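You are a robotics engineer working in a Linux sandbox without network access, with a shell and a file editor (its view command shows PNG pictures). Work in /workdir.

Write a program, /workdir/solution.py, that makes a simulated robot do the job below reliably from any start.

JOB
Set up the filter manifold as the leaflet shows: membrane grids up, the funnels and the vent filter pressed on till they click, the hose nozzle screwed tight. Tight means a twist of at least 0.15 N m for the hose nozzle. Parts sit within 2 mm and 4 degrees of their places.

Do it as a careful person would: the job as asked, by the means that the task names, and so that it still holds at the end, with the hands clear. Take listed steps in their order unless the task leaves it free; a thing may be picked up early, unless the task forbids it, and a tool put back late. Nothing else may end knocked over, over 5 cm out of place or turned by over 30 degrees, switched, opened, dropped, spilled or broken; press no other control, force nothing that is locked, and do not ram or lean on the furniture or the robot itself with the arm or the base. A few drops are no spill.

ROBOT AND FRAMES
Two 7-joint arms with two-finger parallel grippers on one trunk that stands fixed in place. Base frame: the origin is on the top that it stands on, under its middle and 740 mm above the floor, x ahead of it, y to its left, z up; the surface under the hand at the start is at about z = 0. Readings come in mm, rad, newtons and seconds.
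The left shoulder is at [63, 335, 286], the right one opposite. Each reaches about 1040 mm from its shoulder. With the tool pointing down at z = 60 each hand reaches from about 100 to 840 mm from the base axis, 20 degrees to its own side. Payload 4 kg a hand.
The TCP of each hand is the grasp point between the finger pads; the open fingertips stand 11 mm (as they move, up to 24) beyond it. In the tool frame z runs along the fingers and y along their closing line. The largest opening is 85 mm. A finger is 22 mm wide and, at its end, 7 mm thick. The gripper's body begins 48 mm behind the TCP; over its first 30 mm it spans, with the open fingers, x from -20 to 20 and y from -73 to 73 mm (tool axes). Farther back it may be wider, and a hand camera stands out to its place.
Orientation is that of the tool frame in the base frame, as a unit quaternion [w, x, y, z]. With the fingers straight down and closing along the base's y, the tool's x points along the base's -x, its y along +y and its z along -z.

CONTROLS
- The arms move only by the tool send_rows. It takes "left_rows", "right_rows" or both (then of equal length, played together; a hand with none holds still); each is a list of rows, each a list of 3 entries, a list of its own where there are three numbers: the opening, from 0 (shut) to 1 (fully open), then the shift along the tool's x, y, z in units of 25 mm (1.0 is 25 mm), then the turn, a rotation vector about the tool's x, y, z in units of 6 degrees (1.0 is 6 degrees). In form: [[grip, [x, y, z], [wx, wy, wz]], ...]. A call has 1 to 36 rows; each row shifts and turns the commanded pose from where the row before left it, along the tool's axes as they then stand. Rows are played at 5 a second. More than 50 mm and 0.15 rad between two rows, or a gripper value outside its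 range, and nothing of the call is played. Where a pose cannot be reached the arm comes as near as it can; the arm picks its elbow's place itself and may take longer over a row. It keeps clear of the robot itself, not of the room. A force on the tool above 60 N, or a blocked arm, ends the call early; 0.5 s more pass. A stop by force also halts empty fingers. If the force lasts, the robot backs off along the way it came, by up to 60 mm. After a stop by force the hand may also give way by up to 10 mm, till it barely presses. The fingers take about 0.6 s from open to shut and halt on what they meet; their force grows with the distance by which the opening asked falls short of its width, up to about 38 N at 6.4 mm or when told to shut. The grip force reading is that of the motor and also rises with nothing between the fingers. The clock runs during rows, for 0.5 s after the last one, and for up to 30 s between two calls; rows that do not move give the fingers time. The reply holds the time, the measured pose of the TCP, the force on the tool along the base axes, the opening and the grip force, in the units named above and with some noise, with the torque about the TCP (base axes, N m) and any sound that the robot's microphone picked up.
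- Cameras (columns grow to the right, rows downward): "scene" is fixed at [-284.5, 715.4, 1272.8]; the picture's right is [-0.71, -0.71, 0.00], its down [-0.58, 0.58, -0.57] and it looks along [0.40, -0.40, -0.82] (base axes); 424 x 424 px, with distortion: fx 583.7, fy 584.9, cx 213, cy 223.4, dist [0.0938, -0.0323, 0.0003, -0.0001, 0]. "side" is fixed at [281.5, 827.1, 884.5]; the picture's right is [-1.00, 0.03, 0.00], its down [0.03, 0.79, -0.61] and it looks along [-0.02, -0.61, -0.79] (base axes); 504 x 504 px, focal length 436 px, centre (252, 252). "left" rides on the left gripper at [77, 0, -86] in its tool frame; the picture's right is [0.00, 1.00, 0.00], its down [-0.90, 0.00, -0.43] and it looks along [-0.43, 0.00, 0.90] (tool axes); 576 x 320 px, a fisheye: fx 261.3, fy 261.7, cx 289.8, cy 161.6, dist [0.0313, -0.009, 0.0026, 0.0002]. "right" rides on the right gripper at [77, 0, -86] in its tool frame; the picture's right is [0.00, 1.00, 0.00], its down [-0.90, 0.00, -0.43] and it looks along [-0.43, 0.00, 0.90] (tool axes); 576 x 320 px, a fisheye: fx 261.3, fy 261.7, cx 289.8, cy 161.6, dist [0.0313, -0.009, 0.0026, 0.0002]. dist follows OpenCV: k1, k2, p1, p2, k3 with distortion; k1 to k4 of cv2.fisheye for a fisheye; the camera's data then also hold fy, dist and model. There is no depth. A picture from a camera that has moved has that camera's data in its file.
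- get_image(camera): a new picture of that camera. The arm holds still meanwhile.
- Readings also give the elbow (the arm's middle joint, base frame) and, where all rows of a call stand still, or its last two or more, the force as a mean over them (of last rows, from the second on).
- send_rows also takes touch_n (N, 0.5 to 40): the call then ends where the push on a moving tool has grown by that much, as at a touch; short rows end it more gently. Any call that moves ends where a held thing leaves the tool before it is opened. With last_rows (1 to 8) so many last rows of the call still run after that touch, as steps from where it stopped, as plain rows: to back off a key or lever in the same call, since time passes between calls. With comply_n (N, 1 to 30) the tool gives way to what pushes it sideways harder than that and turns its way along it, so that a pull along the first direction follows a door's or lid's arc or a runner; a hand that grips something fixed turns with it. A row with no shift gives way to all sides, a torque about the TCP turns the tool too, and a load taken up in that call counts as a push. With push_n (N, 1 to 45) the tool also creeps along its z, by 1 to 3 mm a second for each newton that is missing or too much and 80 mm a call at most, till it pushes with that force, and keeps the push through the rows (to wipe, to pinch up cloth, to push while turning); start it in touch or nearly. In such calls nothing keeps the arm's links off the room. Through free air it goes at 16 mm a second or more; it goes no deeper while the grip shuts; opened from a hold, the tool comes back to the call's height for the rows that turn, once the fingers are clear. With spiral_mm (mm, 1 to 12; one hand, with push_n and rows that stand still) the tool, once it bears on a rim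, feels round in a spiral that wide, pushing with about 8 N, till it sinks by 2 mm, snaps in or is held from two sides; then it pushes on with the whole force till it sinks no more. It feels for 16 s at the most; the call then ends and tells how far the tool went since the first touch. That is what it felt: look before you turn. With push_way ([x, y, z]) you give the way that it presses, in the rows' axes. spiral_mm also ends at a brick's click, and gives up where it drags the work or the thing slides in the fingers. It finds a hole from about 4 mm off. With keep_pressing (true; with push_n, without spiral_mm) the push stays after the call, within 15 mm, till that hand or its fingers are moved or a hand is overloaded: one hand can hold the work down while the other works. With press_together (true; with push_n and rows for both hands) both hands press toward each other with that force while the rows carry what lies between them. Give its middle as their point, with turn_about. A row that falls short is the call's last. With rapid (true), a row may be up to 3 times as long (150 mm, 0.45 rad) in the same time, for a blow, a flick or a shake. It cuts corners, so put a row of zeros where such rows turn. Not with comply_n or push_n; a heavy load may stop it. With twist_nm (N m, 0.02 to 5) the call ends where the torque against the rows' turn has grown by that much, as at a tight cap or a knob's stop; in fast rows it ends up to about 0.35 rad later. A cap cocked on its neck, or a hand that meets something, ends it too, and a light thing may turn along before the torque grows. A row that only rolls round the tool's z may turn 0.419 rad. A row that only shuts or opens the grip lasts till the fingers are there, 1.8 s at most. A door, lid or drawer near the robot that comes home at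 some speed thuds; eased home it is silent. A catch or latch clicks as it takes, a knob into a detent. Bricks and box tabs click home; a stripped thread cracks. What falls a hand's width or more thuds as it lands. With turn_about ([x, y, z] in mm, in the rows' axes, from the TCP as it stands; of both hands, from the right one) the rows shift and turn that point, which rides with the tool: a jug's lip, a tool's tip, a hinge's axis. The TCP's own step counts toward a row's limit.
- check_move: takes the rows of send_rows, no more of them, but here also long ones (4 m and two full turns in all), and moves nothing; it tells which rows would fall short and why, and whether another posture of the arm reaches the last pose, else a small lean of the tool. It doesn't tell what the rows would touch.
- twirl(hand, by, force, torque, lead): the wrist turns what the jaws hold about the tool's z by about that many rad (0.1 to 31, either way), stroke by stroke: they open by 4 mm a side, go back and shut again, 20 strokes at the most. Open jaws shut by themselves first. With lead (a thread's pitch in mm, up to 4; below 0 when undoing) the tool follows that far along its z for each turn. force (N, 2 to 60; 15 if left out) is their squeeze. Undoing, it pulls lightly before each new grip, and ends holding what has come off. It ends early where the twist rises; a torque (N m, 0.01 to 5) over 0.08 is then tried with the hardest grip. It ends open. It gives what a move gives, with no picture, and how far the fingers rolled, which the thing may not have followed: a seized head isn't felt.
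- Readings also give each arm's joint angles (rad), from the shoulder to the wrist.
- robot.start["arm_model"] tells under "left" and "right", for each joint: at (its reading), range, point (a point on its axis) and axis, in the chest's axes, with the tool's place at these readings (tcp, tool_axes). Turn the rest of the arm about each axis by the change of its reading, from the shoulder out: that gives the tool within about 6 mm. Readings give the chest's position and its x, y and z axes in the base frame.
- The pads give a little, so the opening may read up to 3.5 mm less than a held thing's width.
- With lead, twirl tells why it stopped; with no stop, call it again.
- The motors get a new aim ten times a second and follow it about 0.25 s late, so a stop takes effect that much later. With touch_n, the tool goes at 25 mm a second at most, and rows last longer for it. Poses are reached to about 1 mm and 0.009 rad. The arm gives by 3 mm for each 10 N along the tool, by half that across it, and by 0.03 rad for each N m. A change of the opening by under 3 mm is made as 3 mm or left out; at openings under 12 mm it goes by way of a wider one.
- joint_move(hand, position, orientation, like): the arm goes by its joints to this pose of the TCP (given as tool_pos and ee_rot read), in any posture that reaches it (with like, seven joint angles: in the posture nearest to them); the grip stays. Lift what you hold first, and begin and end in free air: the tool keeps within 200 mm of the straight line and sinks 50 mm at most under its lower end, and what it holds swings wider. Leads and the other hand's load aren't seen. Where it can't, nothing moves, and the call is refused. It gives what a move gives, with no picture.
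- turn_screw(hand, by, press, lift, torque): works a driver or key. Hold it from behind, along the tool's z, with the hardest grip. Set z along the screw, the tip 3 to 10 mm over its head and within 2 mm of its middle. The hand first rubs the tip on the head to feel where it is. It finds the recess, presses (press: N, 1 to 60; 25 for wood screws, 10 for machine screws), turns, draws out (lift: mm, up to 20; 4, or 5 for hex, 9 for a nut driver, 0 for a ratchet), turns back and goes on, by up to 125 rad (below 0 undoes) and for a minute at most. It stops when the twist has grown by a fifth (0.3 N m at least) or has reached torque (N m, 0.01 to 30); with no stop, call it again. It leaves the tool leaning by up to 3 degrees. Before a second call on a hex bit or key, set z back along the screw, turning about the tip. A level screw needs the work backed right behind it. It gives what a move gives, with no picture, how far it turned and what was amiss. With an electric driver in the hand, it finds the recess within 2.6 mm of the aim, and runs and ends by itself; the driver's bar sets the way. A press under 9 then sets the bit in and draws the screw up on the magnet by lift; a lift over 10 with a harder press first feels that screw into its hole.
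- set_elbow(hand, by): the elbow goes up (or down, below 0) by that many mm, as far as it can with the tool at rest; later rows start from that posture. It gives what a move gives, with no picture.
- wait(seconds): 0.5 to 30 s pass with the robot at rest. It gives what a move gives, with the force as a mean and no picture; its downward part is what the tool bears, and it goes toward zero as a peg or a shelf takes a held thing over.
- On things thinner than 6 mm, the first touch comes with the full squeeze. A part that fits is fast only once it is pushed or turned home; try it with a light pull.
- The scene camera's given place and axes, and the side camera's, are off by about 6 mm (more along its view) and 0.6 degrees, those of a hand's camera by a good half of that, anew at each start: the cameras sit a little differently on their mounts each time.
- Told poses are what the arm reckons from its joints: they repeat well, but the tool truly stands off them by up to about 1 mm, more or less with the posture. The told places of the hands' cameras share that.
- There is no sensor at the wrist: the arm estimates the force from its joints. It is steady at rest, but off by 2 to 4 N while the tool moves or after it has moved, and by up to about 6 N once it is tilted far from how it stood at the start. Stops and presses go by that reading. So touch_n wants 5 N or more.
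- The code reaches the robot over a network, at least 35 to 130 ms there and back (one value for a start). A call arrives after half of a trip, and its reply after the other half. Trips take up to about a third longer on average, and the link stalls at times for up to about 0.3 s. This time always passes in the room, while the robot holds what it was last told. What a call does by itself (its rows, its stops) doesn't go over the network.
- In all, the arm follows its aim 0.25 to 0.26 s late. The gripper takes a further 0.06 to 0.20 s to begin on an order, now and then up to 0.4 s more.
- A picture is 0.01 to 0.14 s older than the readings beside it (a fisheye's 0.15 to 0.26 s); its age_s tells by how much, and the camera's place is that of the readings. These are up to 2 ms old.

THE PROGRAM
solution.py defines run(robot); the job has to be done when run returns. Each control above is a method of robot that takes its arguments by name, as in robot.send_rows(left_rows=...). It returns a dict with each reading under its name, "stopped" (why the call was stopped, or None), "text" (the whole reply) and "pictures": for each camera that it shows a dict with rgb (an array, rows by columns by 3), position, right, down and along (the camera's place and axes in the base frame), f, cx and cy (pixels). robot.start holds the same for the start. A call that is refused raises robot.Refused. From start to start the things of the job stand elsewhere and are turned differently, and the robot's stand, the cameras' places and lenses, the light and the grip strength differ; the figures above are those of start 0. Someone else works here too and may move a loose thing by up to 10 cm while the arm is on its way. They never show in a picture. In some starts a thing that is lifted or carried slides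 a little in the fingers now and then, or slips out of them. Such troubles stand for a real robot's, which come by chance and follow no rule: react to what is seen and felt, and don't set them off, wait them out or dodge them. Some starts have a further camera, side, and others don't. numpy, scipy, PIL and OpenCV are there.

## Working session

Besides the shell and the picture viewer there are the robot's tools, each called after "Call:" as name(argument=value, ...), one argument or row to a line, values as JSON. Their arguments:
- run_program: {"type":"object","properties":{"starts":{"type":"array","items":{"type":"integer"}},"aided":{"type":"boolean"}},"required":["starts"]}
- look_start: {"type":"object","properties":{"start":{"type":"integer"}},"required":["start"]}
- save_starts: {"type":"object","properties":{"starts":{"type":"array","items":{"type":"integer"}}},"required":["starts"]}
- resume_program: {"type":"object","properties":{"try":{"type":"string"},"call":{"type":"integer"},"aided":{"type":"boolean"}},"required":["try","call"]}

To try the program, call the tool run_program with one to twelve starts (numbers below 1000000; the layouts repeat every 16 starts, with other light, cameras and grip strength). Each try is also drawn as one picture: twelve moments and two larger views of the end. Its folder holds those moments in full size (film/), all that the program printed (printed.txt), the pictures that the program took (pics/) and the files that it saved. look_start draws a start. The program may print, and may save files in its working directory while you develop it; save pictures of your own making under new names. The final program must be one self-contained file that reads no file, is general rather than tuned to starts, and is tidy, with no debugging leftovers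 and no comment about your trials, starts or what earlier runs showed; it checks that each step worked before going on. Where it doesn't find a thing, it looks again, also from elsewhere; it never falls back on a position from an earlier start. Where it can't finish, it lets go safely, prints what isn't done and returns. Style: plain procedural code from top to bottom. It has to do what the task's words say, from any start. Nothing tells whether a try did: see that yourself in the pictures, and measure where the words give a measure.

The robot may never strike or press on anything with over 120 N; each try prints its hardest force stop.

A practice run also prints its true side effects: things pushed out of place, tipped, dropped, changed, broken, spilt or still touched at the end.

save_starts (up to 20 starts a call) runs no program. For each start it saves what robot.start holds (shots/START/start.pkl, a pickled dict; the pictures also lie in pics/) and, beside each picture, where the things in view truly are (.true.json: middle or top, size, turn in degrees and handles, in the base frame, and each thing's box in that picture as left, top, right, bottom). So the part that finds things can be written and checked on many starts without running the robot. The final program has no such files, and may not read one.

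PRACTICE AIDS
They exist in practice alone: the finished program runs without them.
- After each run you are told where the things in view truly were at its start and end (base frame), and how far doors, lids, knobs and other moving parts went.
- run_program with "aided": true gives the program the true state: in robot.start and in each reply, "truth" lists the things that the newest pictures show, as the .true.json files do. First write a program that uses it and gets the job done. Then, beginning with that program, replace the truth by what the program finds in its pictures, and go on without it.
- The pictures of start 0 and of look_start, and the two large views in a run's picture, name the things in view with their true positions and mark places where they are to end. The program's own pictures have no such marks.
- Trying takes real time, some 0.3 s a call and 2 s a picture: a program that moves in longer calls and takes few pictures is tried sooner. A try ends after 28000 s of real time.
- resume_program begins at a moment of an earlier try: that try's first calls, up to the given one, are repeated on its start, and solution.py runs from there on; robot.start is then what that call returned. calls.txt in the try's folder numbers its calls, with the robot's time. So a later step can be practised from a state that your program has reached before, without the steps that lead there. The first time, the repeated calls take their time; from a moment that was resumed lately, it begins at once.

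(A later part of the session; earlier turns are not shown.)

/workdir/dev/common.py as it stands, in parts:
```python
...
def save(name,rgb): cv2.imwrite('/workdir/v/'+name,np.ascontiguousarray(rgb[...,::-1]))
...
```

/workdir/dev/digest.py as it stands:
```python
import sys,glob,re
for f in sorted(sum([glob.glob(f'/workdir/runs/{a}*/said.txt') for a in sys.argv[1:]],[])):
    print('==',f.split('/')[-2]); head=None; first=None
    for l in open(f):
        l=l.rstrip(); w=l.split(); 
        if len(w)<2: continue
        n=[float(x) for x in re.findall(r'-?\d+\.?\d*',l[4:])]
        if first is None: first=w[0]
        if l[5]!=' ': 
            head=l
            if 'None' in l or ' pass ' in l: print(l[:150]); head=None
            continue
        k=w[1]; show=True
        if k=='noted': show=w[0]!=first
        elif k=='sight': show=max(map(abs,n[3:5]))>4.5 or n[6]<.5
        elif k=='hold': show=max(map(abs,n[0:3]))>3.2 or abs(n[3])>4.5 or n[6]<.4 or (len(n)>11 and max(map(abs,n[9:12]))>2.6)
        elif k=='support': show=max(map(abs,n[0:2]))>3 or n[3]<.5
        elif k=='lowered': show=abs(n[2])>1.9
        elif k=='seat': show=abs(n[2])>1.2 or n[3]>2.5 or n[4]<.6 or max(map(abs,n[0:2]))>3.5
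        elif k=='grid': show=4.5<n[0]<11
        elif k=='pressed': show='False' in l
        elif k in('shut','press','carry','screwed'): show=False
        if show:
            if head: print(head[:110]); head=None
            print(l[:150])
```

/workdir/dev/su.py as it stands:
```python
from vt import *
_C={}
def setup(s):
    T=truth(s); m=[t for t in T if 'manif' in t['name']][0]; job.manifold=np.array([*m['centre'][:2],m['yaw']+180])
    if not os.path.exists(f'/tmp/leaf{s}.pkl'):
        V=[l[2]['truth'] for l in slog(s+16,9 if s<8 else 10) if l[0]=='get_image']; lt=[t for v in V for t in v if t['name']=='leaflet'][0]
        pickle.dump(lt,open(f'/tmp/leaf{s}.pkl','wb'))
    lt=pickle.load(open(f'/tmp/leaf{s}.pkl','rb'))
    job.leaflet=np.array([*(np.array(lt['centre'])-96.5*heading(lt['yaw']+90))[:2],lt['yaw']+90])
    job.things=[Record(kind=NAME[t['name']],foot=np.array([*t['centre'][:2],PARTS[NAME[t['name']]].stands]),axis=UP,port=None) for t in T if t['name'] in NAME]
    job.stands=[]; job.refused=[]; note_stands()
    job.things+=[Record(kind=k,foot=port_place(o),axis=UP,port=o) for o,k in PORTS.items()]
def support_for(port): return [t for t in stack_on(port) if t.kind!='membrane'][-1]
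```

```bash
cd /workdir; cat dev/a_head.py; cat dev/t52.py
```

```text
"""Sets up the filter manifold: hose nozzle, vent filter, bungs, bases, membranes, funnels.

Lengths are in mm and angles in degrees. A tool pose is [x, y, z, yaw, lean, roll]: yaw is the
heading of the hand's camera side, and a positive lean lifts that side. Every part is a body of
revolution, given by its foot (the middle of its underside) and its axis.
"""
from types import SimpleNamespace as Record

import cv2
import numpy as np
from scipy.optimize import least_squares
from scipy.spatial.transform import Rotation

HANDS = ('left', 'right')
OTHER = {'left': 'right', 'right': 'left'}
SIDE = {'left': 1, 'right': -1}
COLUMN = {'left': np.array([60., 330.]), 'right': np.array([60., -330.])}
UP = np.array([0., 0., 1.])
FLIP = np.diag([1., -1., -1.])
CAMERA = np.array([77., 0., -86.])  # in the tool frame
WRIST = 309.5  # behind the TCP
TRAVEL_HEIGHT = 300
SWING_HEIGHT = 380  # height at which an arm may change its posture
MEETING = np.array([340., 0., 420.])  # where a part passes from hand to hand
HOVER = 55  # height over a grip from which the part is looked at
SPARE = 14  # how much wider than a part the fingers open
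STROKE = 45  # turn of one screwing stroke
THREAD = 1170  # turn that takes the hose nozzle over its whole thread
TWIST = 0.2  # N m to which the hose nozzle is tightened

# outline: the cut through the body as (radius, height); rings: the circles that show as edges;
# tinted: circles that show its colour.
SHAPES = {
    'cup': Record(
        outline=[(0, 85), (12.6, 85), (12.6, 100.5), (14, 102), (18, 102), (18, 78.5), (0, 78.5)],
        rings=[(18, 102), (12.6, 100.5), (18, 78.5)], colour='grey', tinted=[(15.5, 102)]),
    'stud': Record(
        outline=[(0, 79), (5, 79), (5, 68), (11, 68), (11, 58), (0, 58)],
        rings=[(5, 79), (11, 68)], colour='grey', tinted=[(3, 79), (8, 68)]),
    'socket': Record(
        outline=[(0, 63), (4.2, 63), (4.2, 74.5), (5.5, 76), (9.2, 76), (9.2, 58), (0, 58)],
        rings=[(9.2, 76), (4.3, 74.5)], colour='grey', tinted=[(7, 76)]),
    'hose nozzle': Record(
        outline=[(0, 30), (3.3, 30), (3.3, 42), (5.2, 42), (5.5, 20), (14, 16), (14, 0), (0, 0)],
        rings=[(14, 16), (14, 0), (5.2, 42), (3.3, 42)], colour='yellow', tinted=[(10, 8), (3, 27)]),
    'vent filter': Record(
        outline=[(0, 45), (3.1, 45), (3.6, 30.5), (19, 27), (19, 17), (3.7, 13.5), (3.7, 0), (0, 0)],
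        rings=[(19, 27), (19, 17), (3.1, 45), (3.6, 30), (3.7, 14), (3.2, 0)], colour='yellow', tinted=[(16, 22)]),
    'bung': Record(
        outline=[(4.7, 0), (4.7, 29), (5.5, 30), (17.4, 30), (17.4, 15), (11.7, 15), (11.3, 0)],
        rings=[(17.4, 30), (5.1, 29.4), (17.3, 15.2), (11.3, 0), (4.7, 0)], colour='red', tinted=[(14, 22), (9, 7)]),
    'filter base': Record(
        outline=[(0, 43), (21, 43), (21, 46), (23.9, 46), (23.9, 32), (4, 32), (4, 0), (0, 0)],
        rings=[(23.8, 46), (21, 45.8), (23.9, 32), (3.2, 43.4)], colour='white', tinted=[(20, 39), (10, 39)]),
    'membrane': Record(
        outline=[(0, 6), (20, 6), (20, 0), (0, 0)],
        rings=[(20, 6), (20, 0)], colour='white', tinted=[(17, 3), (8, 3)]),
    'covered base': Record(
        outline=[(0, 6), (20, 6), (20, 3), (23.9, 3), (23.9, -11), (0, -11)],
        rings=[(20, 6), (23.8, 3), (23.9, -11)], colour='white', tinted=[(17, 6), (8, 6)]),
    'funnel': Record(
        outline=[(0, 10.3), (27.3, 10.3), (28.5, 68), (27.1, 0), (0, 0)],
        rings=[(28.5, 68), (26.6, 68), (27.1, 0), (27.2, 10), (17.8, 10.3)], colour='clear', tinted=[(25, 8), (25, 60)]),
}

# width: across the gripped band; band: the heights of that band; low: the lowest place for a
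# fingertip; waist: the height at which it is held for turning over; stands: the foot's height where
# the part is laid out; entry, bears and seat: the foot's height where it passes its support's rim,
# where it comes to bear and where it is home; clear: the least score that counts as seeing it.
PARTS = {
    'hose nozzle': Record(width=28, band=(0, 16), low=2, waist=8, stands=0, entry=79, bears=73, seat=68, clear=0.4),
    'vent filter': Record(width=38, band=(17, 27), low=15, waist=22, stands=5, entry=76, bears=64, seat=63, clear=0.4),
    'bung': Record(width=35, band=(15, 30), low=17, waist=22, stands=0, entry=102, bears=86, seat=86, clear=0.4),
    'filter base': Record(width=48, band=(32, 46), low=27, waist=39, stands=5, entry=116, bears=88, seat=88, clear=0.5),
    'membrane': Record(width=40, band=(0, 6), low=0.5, waist=3, stands=22, entry=134, bears=133.5, seat=131, clear=0.7),
    'funnel': Record(width=57, band=(42, 68), low=42, waist=24, stands=0, entry=137, bears=128.5, seat=127, clear=0.35),
}
RESTING = ('bung', 'filter base', 'membrane')  # the parts that neither click nor screw on
RIMS = {'vent filter': 12, 'funnel': 27.5}  # the parts that click, and the radius at which their top bears a finger

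# What stands under each laid-out part: a block's half length, half width and top, and a post's radius and top.
STANDS = {'vent filter': ([0, 0, 0], 35, 18), 'filter base': ([33, 25, 26], 0, 0), 'membrane': ([33, 25, 7], 13, 22)}

# Half of the manifold's pipe and one of its legs, as boxes (low and high corner) in its own frame.
BODY = [([-9, -10.5, 33], [200, 10.5, 63]), ([-9, -15, 37.5], [200, 15, 63]),
        ([192, -50, 0], [208, 50, 30]), ([192, -34, 0], [208, 34, 70])]

# Ports go by their distance from the manifold's middle toward the vent.
PORTS = {-165: 'stud', -100: 'cup', 0: 'cup', 100: 'cup', 165: 'socket'}
STACKS = {'stud': ['hose nozzle'], 'socket': ['vent filter'], 'cup': ['bung', 'filter base', 'membrane', 'funnel']}
STEPS = [(kind, port) for kind in PARTS for port, name in PORTS.items() if kind in STACKS[name]]

# Places (x, y, yaw) from which the left hand looks over its side of the table, in rounds; the right hand mirrors them.
LOOKOUTS = [[(300, 110, 0), (300, 330, 0), (270, 540, 0)],
            [(130, 600, 70), (430, 480, 20), (230, 150, -70)],
            [(400, 0, -30), (400, 280, 120), (330, 660, 40)]]

job = Record()


# ---------------------------------------------------------------- geometry

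def wrap(angle):
    return (angle + 180) % 360 - 180


def unit(vector):
    return vector / (np.linalg.norm(vector, axis=-1, keepdims=True) + 1e-12)


def heading(angle):
    return np.stack([np.cos(np.radians(angle)), np.sin(np.radians(angle)), 0 * np.asarray(angle)], -1)


def angle_between(a, b):
    return np.degrees(np.arccos(np.clip(a @ b, -1, 1)))


def turn_about_z(angle):
    return Rotation.from_euler('z', angle, degrees=True).as_matrix()


def grid(*ranges):
    return np.stack(np.meshgrid(*ranges, indexing='ij'), -1).reshape(-1, len(ranges)).astype(float)


def frame_of(axis):
    """The base axes, tipped the shortest way till their z lies along the given axis."""
    hinge = unit(np.cross(UP, axis) + [1e-7, 0, 0])
    return Rotation.from_rotvec(hinge * angle_between(axis, UP), degrees=True).as_matrix()


def circles(rings, count):
    spokes = heading(np.arange(count) * 360 / count)
    return np.vstack([radius * spokes + height * UP for radius, height in rings])


def hull_of(kind, foot, axis):
    """Points on the circles of a body's outline, circle by circle."""
    return foot + circles(SHAPES[kind].outline, 24) @ frame_of(axis).T


def middle_of(kind):
    return np.mean([height for _, height in SHAPES[kind].tinted])


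def centre_of(thing):
    return thing.foot + middle_of(thing.kind) * thing.axis


def axes_of(pose):
    angles = np.asarray(pose, float)[..., 3:] * [1, -1, 1]
    return Rotation.from_euler('ZYX', angles, degrees=True).as_matrix() @ FLIP


def pose_of(place, axes):
    x, y, z = np.moveaxis(axes, -1, 0)
    angles = [np.arctan2(x[..., 1], x[..., 0]), np.arcsin(x[..., 2].clip(-1, 1)), np.arctan2(-y[..., 2], -z[..., 2])]
    return np.concatenate([place, np.degrees(np.stack(angles, -1))], -1)


def bearing(hand, place):
    offset = np.asarray(place)[..., :2] - COLUMN[hand]
    return np.degrees(np.arctan2(offset[..., 1], offset[..., 0]))


def fingertip(width):
    """How far the fingertips stand beyond the TCP at this opening."""
    return np.sqrt(57.15 ** 2 - (width / 2 - 4.9) ** 2) - 32
from su import *
import collections
M.say=lambda *a:None
def sample_case(n):
    rng=np.random.default_rng(n); s=int(rng.integers(16)); setup(s)
    kind=str(rng.choice(['hose nozzle','vent filter']+['bung','filter base','membrane','funnel']*3))
    steps=[st for st in STEPS if st[0]==kind]; step=steps[rng.integers(len(steps))]
    for k,p in STEPS[:STEPS.index(step)]:
        t=loose(k)[0]; t.port=p; t.foot=port_place(p)+PARTS[k].seat*UP
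    part=loose(kind)[0]; a=part.foot.copy(); b=port_place(step[1])
    R=rests_of(kind)[(1 if PARTS[kind].stands else 0):]
    flat=[r for r in R if abs(r[0][2])>.99]; side=[r for r in R if abs(r[0][2])<=.99]
    pool=flat if not side or (flat and rng.random()<.35) else side
    axis,h=pool[rng.integers(len(pool))]; part.axis=axis
    for _ in range(200):
        p=(a+(b-a)*rng.random()+rng.normal(0,15,3))*[1,1,0]+h*UP
        if room_round(hull_of(kind,p,axis),part).min()>0.5: break
    else: return None
    way=heading(rng.uniform(0,360)); hit=False
    for _ in range(int(rng.exponential(110 if abs(axis[2])<.99 else 50))):
        H=hull_of(kind,p+way,axis); job_l=job.leaflet.copy(); job.leaflet[0]+=5/0.81
        r=room_round(H,part).min(); job.leaflet=job_l
        if r<0.5 or p[0]<-40: hit=True; break
        p=p+way
    part.foot=p; job.leaflet=job.leaflet+rng.normal(0,[3,8,1.5])
    return s,part,step,hit
def verdict(part,step):
    seatings=seating_grips(part.kind,support_for(step[1]))
    if plan_fitting([part],seatings): return 'direct'
    if plan_passing(part,seatings,4): return 'pass'
    job.leaflet[0] -= min(leaflet_distance(hull_of(part.kind, part.foot, part.axis)).min(), 0) / 0.81
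    if part.axis[2]<.9 and plan_passing(part,[(0,h,grip_on(part.kind,0)) for h in HANDS],2.5): return 'upright'
    if plan_clearing(part): return 'clear'
    d=plan_drawing(part)
    return ('draw %d w%d'%(np.linalg.norm(d.shift),d.width)) if d else 'NONE'
if __name__=='__main__':
    C=collections.Counter()
    for n in eval(sys.argv[1]):
        c=sample_case(n)
        if not c: continue
        s,part,step,hit=c; t=time.time(); v=verdict(part,step); C[v.split()[0]]+=1
        if v[:4] in('NONE','draw'):
            H=hull_of(part.kind,part.foot,part.axis); F=[d.min() for d in fixture_distances(H)]
            near=min([(min(F[:2]),'column'),(F[2],'mast'),(F[3],'leaflet'),(bench_distance(H).min(),'bench')]+[(thing_distance(H,t).min(),t.kind) for t in job.things if t is not part])
            print(n,s,part.kind,centre_of(part).round(),'tilt',round(angle_between(part.axis,UP)),near[1],round(near[0]),((centre_of(part)-port_place(0))@turn_about_z(job.manifold[2])).round()[:2],v,round(time.time()-t),flush=True)
    print(C)
```

```bash
cd /workdir; cat dev/b_motion.py; ls runs/049_start85 runs/049_start85/film; ls runs/049_start85/pics | tail -8
```

```text
# ---------------------------------------------------------------- moving

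def reading(hand, name):
    return np.array(job.reply[f'{hand}_{name}'], float)


def tool_pose(hand):
    axes = Rotation.from_quat(np.roll(reading(hand, 'ee_rot'), -1)).as_matrix()
    return pose_of(reading(hand, 'tool_pos'), axes)


def shifted(pose, shift):
    return pose + np.concatenate([shift, 0 * shift], -1)


def gap_to(hand, goal):
    gap = goal - tool_pose(hand)
    return np.append(gap[:3], wrap(gap[3:]))


def still_rows(hand, count):
    return [[job.opening[hand] / 85, [0, 0, 0], [0, 0, 0]]] * count


def rows_through(hand, poses, step, turn=7):
    """Rows that follow the line through the poses, in steps of at most so many mm and degrees."""
    change = np.diff(poses, axis=0)
    turning = np.hypot(change[:, 4], np.abs(change[:, 3]) + np.abs(change[:, 5]))
    effort = np.maximum(np.linalg.norm(change[:, :3], axis=1) / step, turning / turn)
    total = np.append(0, np.cumsum(effort + 1e-9))
    marks = np.linspace(0, total[-1], int(total[-1]) + 2)
    poses = np.stack([np.interp(marks, total, column) for column in np.transpose(poses)], 1)
    axes = axes_of(poses)
    shifts = np.einsum('nij,ni->nj', axes[:-1], np.diff(poses[:, :3], axis=0)) / 25
    turns = Rotation.from_matrix(axes[:-1].transpose(0, 2, 1) @ axes[1:]).as_rotvec(degrees=True) / 6
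    return [[job.opening[hand] / 85, shift.tolist(), turn.tolist()] for shift, turn in zip(shifts, turns)]


def rows_to(hand, goals, step, turn=7):
    poses = np.vstack([tool_pose(hand), goals])
    poses[:, 3:] = np.unwrap(poses[:, 3:], period=360, axis=0)
    return rows_through(hand, poses, step, turn)


def send(hand, rows, **options):
    """Plays the rows; gives why they were stopped, or None."""
    for first in range(0, len(rows), 36):
        job.reply = job.robot.send_rows(**{f'{hand}_rows': rows[first:first + 36]}, **options)
        job.clicked |= any(sound in job.reply['text'] for sound in ('snap', 'click'))
        if job.reply['stopped']:
            break
    if 'left the tool' in (job.reply['stopped'] or ''):
        job.lost_at = reading(hand, 'tool_pos')
        say('  SLIP', job.lost_at)  #D
    return job.reply['stopped']


def move(hand, goals, step=20, **options):
    return send(hand, rows_to(hand, goals, step) + still_rows(hand, 1), **options)


def nudge(hand, shift, step=20, **options):
    return move(hand, shifted(tool_pose(hand), shift), step, **options)


def settle(hand, goal):
    """Goes to the pose and works off what the joints leave of the way."""
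    stopped = move(hand, goal, 10)
    for _ in range(5):
        gap = gap_to(hand, goal)
        if stopped or (np.hypot(gap[0], gap[1]) < 0.35 and abs(gap[2]) < 0.6 and np.abs(gap[4:]).max() < 0.5):
            break
        stopped = move(hand, tool_pose(hand) + 0.6 * gap)
    return stopped


def set_opening(hand, width):
    job.opening[hand] = float(np.clip(width, 0, 85))
    send(hand, still_rows(hand, 2))


def natural_joints(hand, poses):
    """The joint angles that reach the poses with the elbow at its highest, and how far the wrist
    then stands from the shoulder, in all and seen from above."""
    axes = axes_of(poses)
    wrist = poses[..., :3] - WRIST * axes[..., 2]
    out, rise = np.linalg.norm(wrist[..., :2] - COLUMN[hand], axis=-1), wrist[..., 2] - 286
    span = np.hypot(out, rise)
    elbow = np.degrees(np.arccos(np.clip((span ** 2 - 421 ** 2 - 314 ** 2) / (2 * 421 * 314), -1, 1)))
    inner = np.arccos(np.clip((span ** 2 + 421 ** 2 - 314 ** 2) / (2 * 421 * span), -1, 1))
    shoulder, swing = np.degrees(np.arctan2(out, rise) - inner), bearing(hand, wrist)
    forearm = Rotation.from_euler('ZY', np.stack([swing, shoulder + elbow], -1), degrees=True).as_matrix()
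    rest = np.swapaxes(forearm, -1, -2) @ axes * [-1, -1, 1]
    first, bend, roll = np.degrees([np.arctan2(rest[..., 1, 2], rest[..., 0, 2]), np.arccos(rest[..., 2, 2].clip(-1, 1)),
                                    np.arctan2(rest[..., 2, 1], -rest[..., 2, 0])])
    side = SIDE[hand]
    return np.stack([-side * swing, shoulder, 0 * swing, elbow, side * first, bend, side * roll], -1), span, out


def swing_to(hand, pose):
    """Goes by the joints to a pose in free air, in the arm's natural posture; says whether it got there.
    Where the robot finds no way, it goes by a place nearby."""
    for shift in np.array([[0, 0, 0], [-35, 0, 0], [-60, 0, 30], [-15, 0, 40], [30, 0, 15], [-20, 0, -25]]):
        near = shifted(pose, shift)
        turn = np.roll(Rotation.from_matrix(axes_of(near)).as_quat(), 1)
        try:
            job.reply = job.robot.joint_move(hand=hand, position=near[:3].tolist(), orientation=turn.tolist(),
                                             like=np.radians(natural_joints(hand, near)[0]).tolist())
        except job.robot.Refused:
            say('  swing refused', near)  #D
            continue
        return not (job.reply['stopped'] or shift.any() and move(hand, pose))
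    return False


def elbow_sag(hand):
    """How far the elbow stands under its highest place."""
    return float(286 + 421 * np.cos(np.radians(natural_joints(hand, tool_pose(hand))[0][1])) - reading(hand, 'elbow')[2])


def raise_elbow(hand):
    """Turning the tool swings the elbow aside; this brings it back up."""
    if elbow_sag(hand) > 25:
        job.reply = job.robot.set_elbow(hand=hand, by=elbow_sag(hand) - 5)


def crossing(hand, start, goal):
    """Poses from start to goal that keep off the columns and the mast and don't wind the wrist up."""
    goal, joints = np.array(goal, float), np.degrees(reading(hand, 'joint angles'))
    wound = -SIDE[hand] * (joints[4] + joints[6])
    wound += wrap(start[3] - bearing(hand, start) - wound)
    goal[3] = start[3] - wound - bearing(hand, start) + bearing(hand, goal) + wrap(goal[3] - bearing(hand, goal))
    poses = np.linspace(start, goal, 60)
    for centre in (COLUMN[hand] + WRIST * axes_of(poses)[:, :2, 2], *COLUMN.values(), np.zeros(2)):
        offset = poses[:, :2] - centre
        gap = np.linalg.norm(offset, axis=1)
        wanted = np.maximum(gap, np.minimum(200, np.linspace(gap[0], gap[-1], len(gap))))
        poses[:, :2] = centre + offset * (wanted / gap)[:, None]
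    return poses


def overhead(pose, height=TRAVEL_HEIGHT):
    """The way from a pose near the work up to this height: back along the tool, then straight up."""
    axes = axes_of(pose)
    back = np.clip((height - pose[..., 2:3]) / -axes[..., 2, 2:], 0, 140)
    clear = shifted(pose, -back * axes[..., 2])
    return np.stack([clear, shifted(clear, np.maximum(height - clear[..., 2:3], 0) * UP)])


def straighten(hand):
    """Unwinds a shoulder that has turned over. With the elbow held aside, the hand goes out or in to where
    the upper arm has to lean the way that it does."""
    say('  straighten', joints_of(hand), job.opening[hand])  #D
    if move(hand, overhead(tool_pose(hand)), 35):
        return
    if elbow_sag(hand) < 35:
        job.reply = job.robot.set_elbow(hand=hand, by=elbow_sag(hand) - 45)
    start, reach = tool_pose(hand), 390 if reading(hand, 'joint angles')[1] > 0 else 210
    swing = bearing(hand, start[:3] - WRIST * axes_of(start)[:, 2])
    turn = np.clip(swing, -60, 60) - swing
    stage = np.array([*COLUMN[hand] + reach * heading(swing + turn)[:2], TRAVEL_HEIGHT, start[3] + turn, 0, 0])
    if not send(hand, rows_through(hand, crossing(hand, start, stage), 25) + still_rows(hand, 1)):
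        raise_elbow(hand)
    say('  straightened', joints_of(hand))  #D


def travel(hand, goal, height=TRAVEL_HEIGHT):
    """Goes up, across and down to the pose; gives why it was stopped, or None."""
    if job.busy == OTHER[hand]:
        park(OTHER[hand])
    job.busy = hand
    first, _, third = np.degrees(reading(hand, 'joint angles')[:3])
    ahead = first + SIDE[hand] * (bearing(hand, tool_pose(hand)) - bearing(hand, goal))
    if max(abs(first), abs(ahead)) > 150 or job.opening[hand] and abs(third) > 115:
        straighten(hand)
        height = TRAVEL_HEIGHT
    start, goal = tool_pose(hand), np.array(goal, float)
    up, down = overhead(start, height), np.vstack([overhead(goal, height)[::-1], goal])
    across = crossing(hand, up[-1], down[0])
    down[:, 3] = across[-1, 3]
    stopped = send(hand, rows_through(hand, np.vstack([start, up, across]), 40 if job.opening[hand] else 25))
    if not stopped:
        raise_elbow(hand)
        stopped = move(hand, down, 35)
    if not stopped and np.abs(gap_to(hand, goal)).max() > 8:
        return 'fell short'
    return stopped


def parking_pose(hand):
    return np.array([170, SIDE[hand] * 620, 330, SIDE[hand] * 70, 0, 0.])


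def park(hand):
    travel(hand, parking_pose(hand))
    job.busy = None
runs/049_start85:
calls.txt
film
film.png
log.pkl
pics
printed.txt
said.txt
solution.py

runs/049_start85/film:
00_0s.png
01_44s.png
02_103s.png
03_171s.png
04_238s.png
05_370s.png
06_511s.png
07_793s.png
08_930s.png
09_1092s.png
10_1366s.png
11_1590s.png
781_left.json
781_left.png
784_left.json
784_left.png
787_left.json
787_left.png
790_left.json
790_left.png
```

```bash
cd /workdir; cat dev/su.py; cat dev/lib0.py | head -45; python3 - <<'E'
from PIL import Image
import glob
fs=sorted(glob.glob('runs/049_start85/pics/*_left.png')+glob.glob('runs/049_start85/pics/*_right.png'))[-2:]
ims=[Image.open(f).convert('RGB') for f in fs]
W=Image.new('RGB',(1152,320))
for i,m in enumerate(ims): W.paste(m,(576*i,0))
W.save('/tmp/a.png')
E
```

```text
from vt import *
_C={}
def setup(s):
    T=truth(s); m=[t for t in T if 'manif' in t['name']][0]; job.manifold=np.array([*m['centre'][:2],m['yaw']+180])
    if not os.path.exists(f'/tmp/leaf{s}.pkl'):
        V=[l[2]['truth'] for l in slog(s+16,9 if s<8 else 10) if l[0]=='get_image']; lt=[t for v in V for t in v if t['name']=='leaflet'][0]
        pickle.dump(lt,open(f'/tmp/leaf{s}.pkl','wb'))
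    lt=pickle.load(open(f'/tmp/leaf{s}.pkl','rb'))
    job.leaflet=np.array([*(np.array(lt['centre'])-96.5*heading(lt['yaw']+90))[:2],lt['yaw']+90])
    job.things=[Record(kind=NAME[t['name']],foot=np.array([*t['centre'][:2],PARTS[NAME[t['name']]].stands]),axis=UP,port=None) for t in T if t['name'] in NAME]
    job.stands=[]; job.refused=[]; note_stands()
    job.things+=[Record(kind=k,foot=port_place(o),axis=UP,port=o) for o,k in PORTS.items()]
def support_for(port): return [t for t in stack_on(port) if t.kind!='membrane'][-1]
import numpy as np, cv2, pickle
from scipy.spatial.transform import Rotation as Rot
S={}
def quat2R(q): return Rot.from_quat([q[1],q[2],q[3],q[0]]).as_matrix()
def R2quat(R):
    q=Rot.from_matrix(R).as_quat(); return [float(q[3]),float(q[0]),float(q[1]),float(q[2])]
DOWN=np.diag([-1.,1,-1])
def ori(yaw=0,pitch=0):
    # pitch>0: fingers lean toward camera side
    return Rot.from_euler('z',yaw,degrees=True).as_matrix()@DOWN@Rot.from_euler('y',pitch,degrees=True).as_matrix()
def init(robot):
    S['robot']=robot; S['r']=robot.start; S['grip']={'left':1.0,'right':1.0}
def pose(h): return np.array(S['r'][h+'_tool_pos'],float),quat2R(S['r'][h+'_ee_rot'])
def rows_to(p0,R0,p1,R1,g,step=40,ang=0.14):
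    rv=Rot.from_matrix(R0.T@R1).as_rotvec()
    n=max(1,int(np.ceil(max(np.linalg.norm(p1-p0)/step,np.linalg.norm(rv)/ang))))
    rows=[];R=R0
    for i in range(n):
        rows.append([g,(R.T@(p1-p0)/n/25).tolist(),(np.degrees(rv)/n/6).tolist()])
        R=R@Rot.from_rotvec(rv/n).as_matrix()
    return rows
def send(h,rows,**k):
    for i in range(0,len(rows),36):
        S['r']=S['robot'].send_rows(**{h+'_rows':rows[i:i+36]},**k)
    return S['r']
def move(h,p,R,step=40,**k):
    p0,R0=pose(h); p=np.array(p,float)
    r=send(h,rows_to(p0,R0,p,R,S['grip'][h],step),**k)
    p0,R0=pose(h)
    print('move',h,np.round(p,1),'err',np.round(p0-p,1),np.round(np.degrees(Rot.from_matrix(R.T@R0).as_rotvec()),2),r['stopped'],r[h+'_force'],'t',r['time_s'],r[h+'_joint angles'],list(r['pictures']))
    return r
def snap(h,name):
    r=S['robot'].get_image(camera=h)
    p=r['pictures'][h]
    pickle.dump((p,{k:v for k,v in r.items() if k!='pictures'},{k:v for k,v in S['r'].items() if k!='pictures'}),open(name+'.pkl','wb'))
    return r
def cam_at(h,target,dist,yaw,pitch):
    R=ori(yaw,pitch)
    a=R@np.array([-0.4318,0,0.902])
    return np.array(target)-a*dist-R@np.array([77,0,-86.]),R
```

View /tmp/a.png

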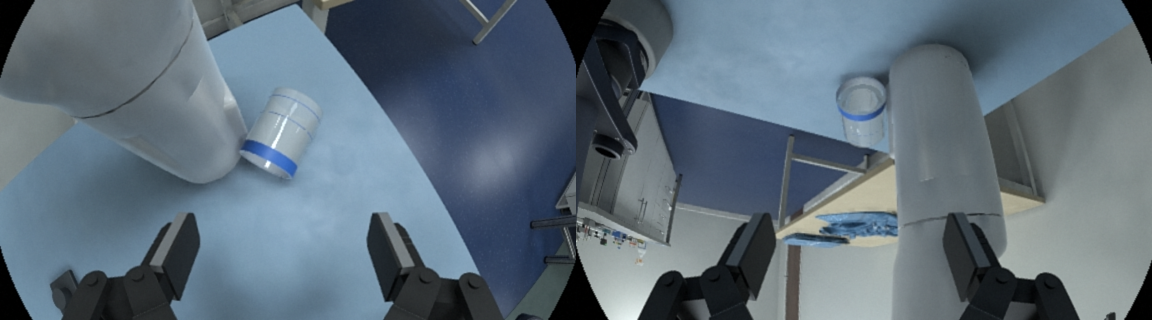

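```bash
cd /workdir/dev; python3 digest.py 049 | cut -c1-220 | grep -v "^ *[0-9]* *\(FREE UP None\|DRAW None\)" | head -150
```

```text
== 049_start73
  37   straighten [-96 -16 -153 119 -10 47 150] 85
  40   straightened [-8 -21 -45 118 -15 78 164]
  57 manifold [191.9 -135.9 84.3] l[-3.1 0.79 -6.2 -0.24 0.29 0.06] r[0.10 -0.62 0.57 0.27 0.24 -0.16] [386.0 
  57   noted bung [174.0 162.0 0.00] 0.79
  57   noted bung [74.0 180.0 0.00] 0.75
  57   noted bung [82.0 40.0 0.00] 0.66
  57   noted hose nozzle [306.0 -310.0 0.00] 0.53
  57   noted vent filter [202.0 324.0 5.0] 0.67
  57   noted membrane [288.0 -446.0 22.0] 0.96
  57   noted membrane [276.0 -510.0 22.0] 0.95
  57   noted membrane [266.0 -576.0 22.0] 0.94
  57   noted filter base [290.0 154.0 5.0] 0.71
  57   noted filter base [304.0 218.0 5.0] 0.71
  57   noted filter base [316.0 282.0 5.0] 0.70
  57   noted funnel [130.0 -624.0 0.00] 0.57
  57   noted funnel [160.0 -476.0 0.00] 0.57
  57   noted funnel [74.0 -424.0 0.00] 0.49
  57 hose nozzle -165 direct right -32.0 [306.0 -299.6 28.5 90.0 -32.0 -0.00] 5.3 t 102.9
  72   support stud [-0.38 0.37 -0.01] 0.48
 360 filter base 0 direct left 0.00 [304.0 218.0 53.9 -90.0 0.00 -0.00] 0.44 t 616.5
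 380   lowered [-0.22 -0.63 26.4 -0.09 -0.04 -0.15] [1.2 -0.80 0.70] True False
 381   lowered [-0.62 -0.63 26.0 -0.09 -0.04 -0.15] [-0.10 -0.60 0.80] True False
 382   spiral [-0.02 -0.03 -0.11 0.02 0.06 -0.65] [0.10 0.90 0.50] False
 404 membrane -100 direct right -16.0 [288.0 -444.0 47.8 -90.0 -16.0 -0.00] 1.6 t 693.6
 420   SLIP [243.2 -297.9 180.7]
 429   likely 26 [242.0 -290.0 3.0] 0.94 [408.0 -220.0 25.0] 0.31 [420.0 -270.0 25.0] 0.22 [380.0 -394.0 3.0] 0.20 err [-0.80 -8.9 180.7] tilt 0 0
 435   examine membrane [242.0 -290.0 3.0] [243.0 -288.7 0.29] [-0.00 -0.00 1.00] 0.84 err [-1.0 0.30 0.30] tilt 0 0
 484 membrane 100 direct right -16.0 [241.1 -288.7 27.0 0.00 -16.0 -0.00] 2.3 t 827.6
 502   lowered [0.04 0.08 -2.0 -0.25 0.27 -0.20] [1.1 0.80 2.0] True False
== 049_start74
  37   straighten [-98 -20 -154 113 -11 50 151] 85
  40   straightened [-7 -20 -44 118 -14 77 163]
  56 manifold [217.5 5.1 92.3] l[-3.3 -4.6 5.7 -0.35 -0.15 0.24] r[-2.5 -1.9 1.3 0.02 -0.13 -0.04] [458.0 -64.
  56   noted bung [196.0 334.0 0.00] 0.84
  56   noted bung [234.0 268.0 0.00] 0.83
  56   noted bung [232.0 392.0 0.00] 0.83
  56   noted hose nozzle [396.0 -94.0 0.00] 0.57
  56   noted vent filter [218.0 456.0 5.0] 0.71
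  56   noted membrane [370.0 -356.0 22.0] 0.97
  56   noted membrane [386.0 -418.0 22.0] 0.97
  56   noted membrane [354.0 -292.0 22.0] 0.96
  56   noted filter base [382.0 334.0 5.0] 0.73
  56   noted filter base [354.0 392.0 5.0] 0.72
  56   noted filter base [326.0 450.0 5.0] 0.68
  56   noted funnel [348.0 -166.0 0.00] 0.62
  56   noted funnel [206.0 -258.0 0.00] 0.62
  56   noted funnel [178.0 -358.0 0.00] 0.60
 282 bung 0 direct left -16.0 [237.1 392.0 42.9 0.00 -16.0 -0.00] 2.3 t 501.7
 282   straighten [-55 -15 -104 128 -12 44 -42] 46.0
 286   straightened [3 -17 -40 118 -11 76 -46]
 303   lowered [-1.1 0.16 11.6 -0.36 -0.11 -0.27] [-2.9 -2.7 1.3] True False
 307 bung 100 direct right 24.0 [198.0 326.5 43.2 105.0 24.0 -0.00] 2.5 t 546.3
 326   hold [-6.0 0.01 0.44] [6.2 -0.18 3.2] 0.69 0.81 24.8 err [0.90 -1.0 -0.50] tilt 7 5
 330   hold [-6.1 -0.02 0.54] [6.1 -0.07 3.1] 0.69 0.82 24.8 err [-0.80 -0.50 0.50] tilt 0 2
 358 filter base 0 direct left 0.00 [354.0 392.0 53.9 -60.0 0.00 -0.00] 0.00 t 645.6
 371   straighten [122 -28 124 131 38 39 34] 0.00
 375   straightened [36 -18 35 120 10 75 54]
 384 filter base 100 direct left 0.00 [326.0 450.0 53.9 0.00 0.00 -0.00] 0.00 t 690.1
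 403   lowered [0.43 0.28 24.2 -0.08 -0.03 0.04] [-2.8 0.50 -2.0] True False
 436 membrane 0 direct right 0.00 [386.0 -418.0 45.6 0.00 0.00 -0.00] 0.00 t 778.7
 452   seat [-0.80 0.63 -1.5] 0.57 0.83 err [-0.90 -0.10 -1.5] tilt 1 0
 452 membrane 100 direct right 0.00 [354.0 -292.0 45.6 0.00 0.00 -0.00] 0.00 t 807.9
 478   seat [-0.46 0.34 -1.6] 1.4 0.85 err [0.20 -1.1 -1.6] tilt 1 0
 536 funnel 100 direct right -32.0 [182.2 -359.1 64.8 -15.0 -32.0 -0.00] 3.7 t 940.6
 551   straighten [126 -31 133 135 20 58 -27] 0.00
 555   straightened [32 -18 34 120 10 75 -17]
 558   hold [0.44 -0.00 -6.4] [-2.5 0.02 1.6] 0.40 0.63 54.5 err [-0.60 -0.50 1.0] tilt 3 3
 561   lowered [-0.50 0.57 8.6 -0.06 0.45 0.03] [0.00 1.4 0.40] True False
 562   lowered [-1.0 0.47 8.5 0.13 0.28 0.29] [-1.5 -1.0 1.3] True False
 563   spiral [-4.3 3.2 2.0 -0.06 -0.60 -0.14] [-0.90 -0.50 2.1] False
== 049_start76
  37   straighten [-107 -10 -152 127 -7 44 148] 85
  41   straightened [18 18 -47 93 14 76 121]
  58 manifold [231.2 -200.1 93.0] l[0.98 2.3 -0.57 0.08 -0.11 0.01] r[-3.1 1.6 -8.0 -0.04 0.16 0.16] [474.0 -1
  58   noted bung [228.0 108.0 0.00] 0.82
  58   noted bung [358.0 -36.0 0.00] 0.80
  58   noted bung [128.0 138.0 0.00] 0.72
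  58   noted hose nozzle [322.0 -320.0 0.00] 0.54
  58   noted vent filter [220.0 296.0 5.0] 0.70
  58   noted membrane [380.0 -482.0 22.0] 0.96
  58   noted membrane [420.0 -534.0 22.0] 0.96
  58   noted membrane [460.0 -586.0 22.0] 0.84
  58   noted filter base [396.0 132.0 5.0] 0.69
  58   noted filter base [356.0 184.0 5.0] 0.68
  58   noted filter base [320.0 236.0 5.0] 0.68
  58   noted funnel [136.0 -504.0 0.00] 0.53
  58   noted funnel [150.0 -642.0 0.00] 0.51
  58   noted funnel [260.0 -466.0 0.00] 0.50
 261 bung -100 direct right -16.0 [232.9 106.7 42.9 -15.0 -16.0 -0.00] 1.5 t 450.5
 278   seat [-1.7 0.54 -1.5] 2.1 0.93 err [-2.7 1.0 -1.5] tilt 2 0
 278 bung 0 direct left 0.00 [358.0 -36.0 40.7 0.00 0.00 -0.00] 0.35 t 481.8
 306   seat [1.6 -0.11 1.6] 2.0 0.99 err [1.3 -1.6 1.6] tilt 2 0
 333 filter base -100 direct left 16.0 [393.0 133.7 56.0 -30.0 16.0 -0.00] 1.6 t 573.7
 346   support bung [3.6 -1.7 0.00] 0.89
 358 filter base 0 direct left 0.00 [356.0 184.0 53.9 -75.0 0.00 -0.00] 0.36 t 618.9
 376   lowered [-1.0 -0.14 24.4 0.11 -0.01 0.10] [0.10 -1.2 0.20] True False
 380 filter base 100 direct left 0.00 [320.0 236.0 53.9 0.00 0.00 -0.00] 0.17 t 656.5
 399   lowered [-0.09 0.92 27.2 -0.08 0.16 0.10] [1.0 -0.10 1.6] True False
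 400   lowered [-0.29 0.02 25.0 -0.08 -0.02 -0.32] [-1.9 0.30 -0.70] True False
 401   spiral [-2.3 -0.28 0.89 2.0 -0.01 0.30] [2.8 -0.60 6.5] False
== 049_start83
  37   straighten [-100 -21 -154 111 -12 50 151] 85
  40   straightened [-8 -21 -45 118 -15 78 163]
  57 manifold [222.5 -87.7 86.8] l[-2.5 -0.08 1.1 -0.35 -0.16 -0.49] r[-1.1 1.4 5.4 0.19 -0.01 -0.11] [458.0 -
  57   noted bung [246.0 336.0 0.00] 0.84
  57   noted bung [238.0 174.0 0.00] 0.82
  57   noted bung [116.0 196.0 0.00] 0.79
  57   noted hose nozzle [334.0 -326.0 0.00] 0.53
  57   noted vent filter [164.0 270.0 5.0] 0.65
  57   noted membrane [350.0 -464.0 22.0] 0.97
  57   noted membrane [354.0 -400.0 22.0] 0.97
  57   noted membrane [344.0 -530.0 22.0] 0.96
  57   noted filter base [378.0 160.0 5.0] 0.72
  57   noted filter base [360.0 224.0 5.0] 0.72
  57   noted filter base [344.0 286.0 5.0] 0.71
  57   noted funnel [236.0 -370.0 0.00] 0.55
  57   noted funnel [154.0 -438.0 0.00] 0.48
  57   noted funnel [172.0 -522.0 0.00] 0.42
  57 hose nozzle -165 direct left 16.0 [332.7 -321.0 28.5 -75.0 16.0 -0.00] 2.3 t 108.0
  60   sight hose nozzle [319.9 -339.8 0.00] [-14.1 -13.8 0.00] -0.00 err [-81.1 -22.8 0.00] tilt 0 0
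  70   straighten [-124 -15 -121 94 -6 82 -117] 85
  74   straightened [-43 -17 -39 118 -11 76 -113]
  77   likely 2 [422.0 -316.0 17.0] 0.60 err [-103.1 -24.8 17.5] tilt 0 0
  83   examine hose nozzle [422.0 -316.0 17.5] [423.2 -315.1 -0.51] [-0.00 0.00 1.00] 0.76 err [0.10 -0.10 -0.50] tilt 0 0
  83 hose nozzle -165 direct left 16.0 [421.8 -310.1 28.5 -75.0 16.0 -0.00] 3.3 t 172.9
  85   straighten [22 -14 78 104 14 79 -17] 42
  89   straightened [-9 -18 36 120 11 76 -19]
 292 bung -100 direct right -8.0 [118.5 196.0 42.0 0.00 -8.0 -0.00] 1.0 t 552.9
 292   straighten [-89 -38 -148 89 -7 67 59] 49
 295   straightened [-49 22 -128 118 18 77 17]
 319 bung 0 direct right 0.00 [238.0 174.0 40.7 30.0 0.00 -0.00] 0.14 t 599.1
 319   straighten [-102 -6 -136 129 -3 55 13] 49
 323   straightened [5 18 -49 93 14 75 -11]
 386 filter base 0 direct left 0.00 [360.0 224.0 53.9 -90.0 0.00 -0.00] 0.00 t 718.5
 411   seat [0.69 0.05 -1.3] 0.31 0.98 err [-0.20 0.90 -1.3] tilt 0 0
 523 funnel 0 direct right -16.0 [238.2 -370.6 64.3 -15.0 -16.0 -0.00] 2.0 t 954.1
 535   grid 9.8
== 049_start84
  38   straighten [-95 -21 -152 112 -13 50 152] 85
  41   straightened [-8 -20 -45 117 -14 78 163]
  58 manifold [204.5 11.3 78.3] l[1.0 -3.5 -1.7 0.02 -0.28 -0.14] r[-2.0 2.2 0.88 -0.01 -0.01 0.35] [434.0 0.0
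  58   noted bung [260.0 332.0 0.00] 0.85
  58   noted bung [258.0 428.0 0.00] 0.84
  58   noted bung [156.0 302.0 0.00] 0.78
  58   noted hose nozzle [346.0 -180.0 0.00] 0.57
  58   noted vent filter [258.0 506.0 5.0] 0.66
  58   noted membrane [340.0 -346.0 22.0] 0.97
  58   noted membrane [350.0 -282.0 22.0] 0.97
  58   noted membrane [332.0 -410.0 22.0] 0.96
```

```bash
cd /workdir/dev; python3 digest.py 049 | cut -c1-200 | grep -v "noted\|straighten\| direct \| manifold \|FREE UP None\|DRAW None" | sed -n '/start84/,$p' | awk '/start85/{skip=1} /start86/{skip=0} !skip' | head -120
```

```text
== 049_start84
 266   hold [-2.3 0.33 2.8] [0.56 -0.51 -0.15] 0.71 0.80 27.4 err [-2.8 -0.60 -1.3] tilt 1 0
 271   lowered [-0.97 -0.00 11.2 0.15 -0.23 0.18] [-4.4 1.3 0.30] True False
 276   seat [-1.2 -0.19 -1.5] 0.95 0.88 err [-2.8 -0.50 -1.5] tilt 1 0
 315   hold [-1.7 -0.06 3.6] [0.04 -0.29 -0.02] 0.69 0.79 27.4 err [-2.3 1.8 -1.5] tilt 0 1
 321   lowered [0.67 0.37 14.3 -0.10 0.19 -0.23] [-0.10 1.3 1.2] True False
 322   lowered [-2.7 2.3 11.4 0.33 -0.54 0.28] [0.30 -0.50 -0.50] True False
 323   spiral [-8.5 6.3 3.7 1.9 -1.6 1.6] [-1.3 -0.80 -1.2] False
 326   seat [-3.6 2.3 1.6] 0.68 0.40 err [0.10 1.1 -6.4] tilt 1 29
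 340   seat [-4.4 1.6 -0.26] 1.5 0.40 err [-0.90 1.0 -8.3] tilt 1 29
 340   examine bung [225.7 109.0 100.5] [229.0 107.2 96.3] [-0.45 0.23 0.87] 0.80 err [0.30 0.60 0.20] tilt 30 29
 472   seat [-0.25 -0.07 0.69] 2.7 0.73 err [0.10 0.90 0.70] tilt 3 0
 502   sight funnel [223.9 -414.9 0.02] [-14.1 5.1 0.02] 0.14 err [32.9 -7.9 0.00] tilt 0 0
 511   likely 101 [174.0 -400.0 34.0] 0.52 [220.0 -362.0 28.0] 0.33 [328.0 -398.0 28.0] 0.31 [356.0 -300.0 28.0] 0.27 err [51.9 -13.9 34.0] tilt 0 0
 517   examine funnel [174.0 -400.0 34.0] [172.9 -401.7 -0.15] [-0.00 0.00 1.00] 0.60 err [0.80 -0.60 -0.20] tilt 0 0
 517   ring 32.3 0.00
== 049_start86
 310   seat [-1.6 -0.09 -1.3] 1.3 0.89 err [-2.4 -0.50 -1.3] tilt 1 0
 350   lowered [0.81 0.36 24.3 0.29 -0.03 0.08] [-0.90 1.5 0.30] True False
 391   lowered [-0.03 -0.53 24.4 -0.35 -0.03 0.08] [-1.9 -3.1 0.00] True False
 457   support filter base [-0.99 3.1 0.01] 0.90
== 049_start87
 243   hold [-3.7 0.26 2.5] [0.97 2.4 -0.22] 0.46 0.76 36.0 err [-1.9 -2.8 -1.6] tilt 3 4
 251   lowered [-0.01 -0.26 11.0 0.04 -0.22 0.08] [0.30 0.00 0.70] True False
 252   lowered [-0.11 -1.2 -2.4 -0.04 -0.33 -0.51] [-0.80 -1.7 -0.40] True True
 277   lowered [-0.07 0.10 11.5 -0.00 -0.08 0.11] [-1.7 -0.80 2.0] True False
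 293   hold [-0.29 1.0 3.8] [1.1 -0.31 -0.15] 0.53 0.76 26.9 err [-1.3 -0.70 -1.4] tilt 1 0
 296   lowered [-1.1 0.48 10.6 0.13 0.14 -0.11] [-1.00 0.20 0.00] True False
 301   seat [-0.53 0.24 -1.6] 1.3 0.98 err [-0.80 -0.70 -1.6] tilt 1 0
 311   hold [-1.8 1.1 3.9] [0.22 -0.15 -0.10] 0.68 0.77 28.1 err [-1.8 -3.7 -2.3] tilt 0 0
 315   lowered [0.43 1.1 13.7 -0.22 0.22 -0.20] [0.70 1.2 -0.20] True False
 316   lowered [-0.07 0.25 13.3 -0.20 0.01 -0.11] [-1.4 -0.80 0.00] True False
 317   spiral [1.3 -0.15 11.2 1.5 -0.90 1.4] [-1.4 -0.60 1.7] False
 321   hold [5.0 0.41 -4.4] [-12.0 -0.37 7.1] 0.35 0.75 28.1 err [-2.1 -2.7 -1.4] tilt 14 14
 324   hold [3.9 -0.50 -3.5] [-11.7 0.05 6.9] 0.37 0.74 28.1 err [-0.80 -4.4 -1.8] tilt 1 0
 332   lowered [0.09 -0.17 14.2 0.11 0.01 -0.05] [-0.50 -1.0 1.1] True False
 333   lowered [0.39 -0.47 12.5 0.20 -0.56 -0.01] [1.1 0.80 0.30] True False
 334   spiral [-3.0 -10.0 3.6 -0.35 -1.4 0.03] [1.4 0.50 -0.20] False
 337   seat [-2.9 -5.2 -0.51] 1.2 0.45 err [-1.3 -2.8 -8.5] tilt 1 30
 343   seat [-3.8 -3.7 1.0] 0.49 0.32 err [-2.5 -1.6 -7.0] tilt 0 30
 343   examine bung [228.4 312.1 100.5] [229.6 315.9 95.3] [-0.19 -0.46 0.87] 0.78 err [-0.20 -1.0 -0.70] tilt 30 30
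 369   lowered [0.10 -0.37 11.8 0.12 -0.02 -0.27] [-1.2 -0.90 0.10] True False
 374   seat [1.2 1.1 2.0] 1.4 0.90 err [1.0 1.3 2.0] tilt 1 0
 416   hold [1.9 0.28 1.3] [-1.5 0.22 0.24] 0.38 0.68 48.0 err [1.3 -1.8 -0.80] tilt 1 0
 564   hold [0.66 1.5 -2.9] [0.39 0.19 -0.00] 0.49 0.53 55.9 err [1.3 0.40 2.7] tilt 0 0
 572   lowered [-0.41 0.60 2.8 -0.23 -0.02 -0.13] [0.90 1.1 2.1] True False
 592   hold [-0.28 1.1 -2.8] [0.51 -0.36 0.00] 0.53 0.55 55.7 err [0.50 0.40 3.0] tilt 1 1
 597   lowered [-0.06 0.02 2.8 -0.11 0.09 0.05] [-1.0 0.30 0.40] True False
== 049_start88
 305   seat [-0.21 0.83 -1.3] 0.80 0.99 err [0.40 1.0 -1.3] tilt 1 0
 316   hold [-4.5 -1.2 4.2] [-0.51 -0.07 0.32] 0.43 0.77 27.2 err [3.3 2.6 -1.4] tilt 0 1
 324   lowered [0.02 -0.08 14.6 -0.24 0.35 -0.07] [-0.20 0.10 -0.10] True False
 325   lowered [-0.08 -0.08 14.2 -0.06 -0.14 0.12] [1.9 -1.1 -0.60] True False
 326   spiral [0.82 2.3 -2.3 -0.31 -1.8 -0.07] [0.70 0.40 -0.20] False
 348   lowered [0.33 0.29 23.3 0.18 -0.17 -0.09] [-1.1 -2.0 -1.1] True False
== 049_start89
 344   lowered [0.10 0.10 25.2 0.18 -0.29 -0.27] [-0.80 0.10 0.70] True False
 369   lowered [-0.23 -0.21 25.4 0.02 0.16 -0.06] [-0.40 2.2 1.9] True False
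 390   lowered [0.45 0.47 24.0 0.28 -0.08 0.02] [-0.10 -0.30 -0.80] True False
 536   hold [5.6 -0.90 6.6] [0.32 0.23 -0.20] 0.56 0.57 55.8 err [-1.9 -0.60 -8.9] tilt 0 0
 544   lowered [0.10 0.01 -5.6 0.45 -0.32 0.04] [0.70 0.90 0.40] False False
== 049_start90
  67   hold [-0.09 -1.3 4.2] [21.9 0.40 4.2] 0.13 0.40 28.1 err [6.4 -6.1 1.9] tilt 22 10
  70   hold [0.60 -1.0 2.6] [23.5 -0.06 4.9] 0.16 0.36 28.1 err [5.9 -5.3 7.2] tilt 2 24
  78   lowered [0.21 -0.81 8.0 -0.25 -0.08 0.01] [2.2 -1.0 -0.50] True False
  79   lowered [1.1 -1.9 7.5 -0.12 0.24 -0.10] [-0.60 0.00 2.5] True False
  80   spiral [1.0 -4.3 6.9 -0.89 0.47 1.0] [0.50 -0.50 0.90] False
  84   hold [-9.9 0.93 -0.35] [19.6 -0.04 14.3] 0.13 0.34 28.1 err [2.5 -3.1 1.0] tilt 25 8
  84   PUT DOWN [325.0 -50.0 0.00] True 2.1
  91   lowered [-0.22 -0.70 6.0 -0.20 0.01 0.26] [1.1 0.20 1.5] True False
 102   examine hose nozzle [325.0 -50.0 20.0] [321.9 -59.8 0.46] [-0.00 0.00 1.00] 0.77 err [-1.1 -0.70 0.50] tilt 0 0
 124   MANIFOLD AGAIN [216.0 4.0 92.3] [216.0 4.7 92.2]
 404   lowered [0.36 0.06 10.9 0.08 -0.00 -0.00] [-0.70 0.70 0.00] True False
 405   lowered [-0.04 0.16 10.9 0.03 0.43 0.04] [0.80 0.40 0.50] True False
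 406   spiral [-1.0 0.86 -1.9 2.5 0.38 0.01] [2.3 0.90 5.2] False
 428   hold [2.3 1.3 0.14] [0.50 -0.37 0.00] 0.38 0.82 47.4 err [-0.80 -0.50 -0.50] tilt 1 0
 431   lowered [-0.01 0.05 25.3 -0.08 0.27 0.31] [-0.70 0.70 -0.40] True False
 620   hold [1.9 -0.12 5.9] [2.3 0.16 -1.4] 0.27 0.51 54.4 err [-0.40 0.00 -10.3] tilt 2 2
 628   lowered [0.40 -0.41 -6.3 0.08 0.22 -0.10] [-1.6 0.40 1.9] False False
== 049_start91
 329   lowered [-0.20 0.08 2.4 0.29 0.10 -0.12] [0.10 -0.30 0.70] True False
 371   lowered [0.64 0.37 25.6 -0.30 0.09 -0.03] [1.3 -2.1 0.60] True False
 444   seat [-0.26 0.15 -1.3] 0.84 0.86 err [-1.0 -0.10 -1.3] tilt 1 0
 464   seat [-0.81 -0.02 -2.1] 0.48 0.88 err [-1.4 -0.60 -2.1] tilt 0 0
 486   hold [0.04 0.71 -3.5] [0.08 0.63 0.01] 0.49 0.57 54.8 err [2.1 -1.6 4.5] tilt 1 1
 490   lowered [0.19 -0.02 4.3 0.09 0.10 -0.10] [0.10 0.10 -0.70] True False
 561   hold [1.5 0.34 -7.8] [0.85 -0.47 -0.24] 0.35 0.54 54.4 err [-0.70 -2.5 0.40] tilt 1 1
```

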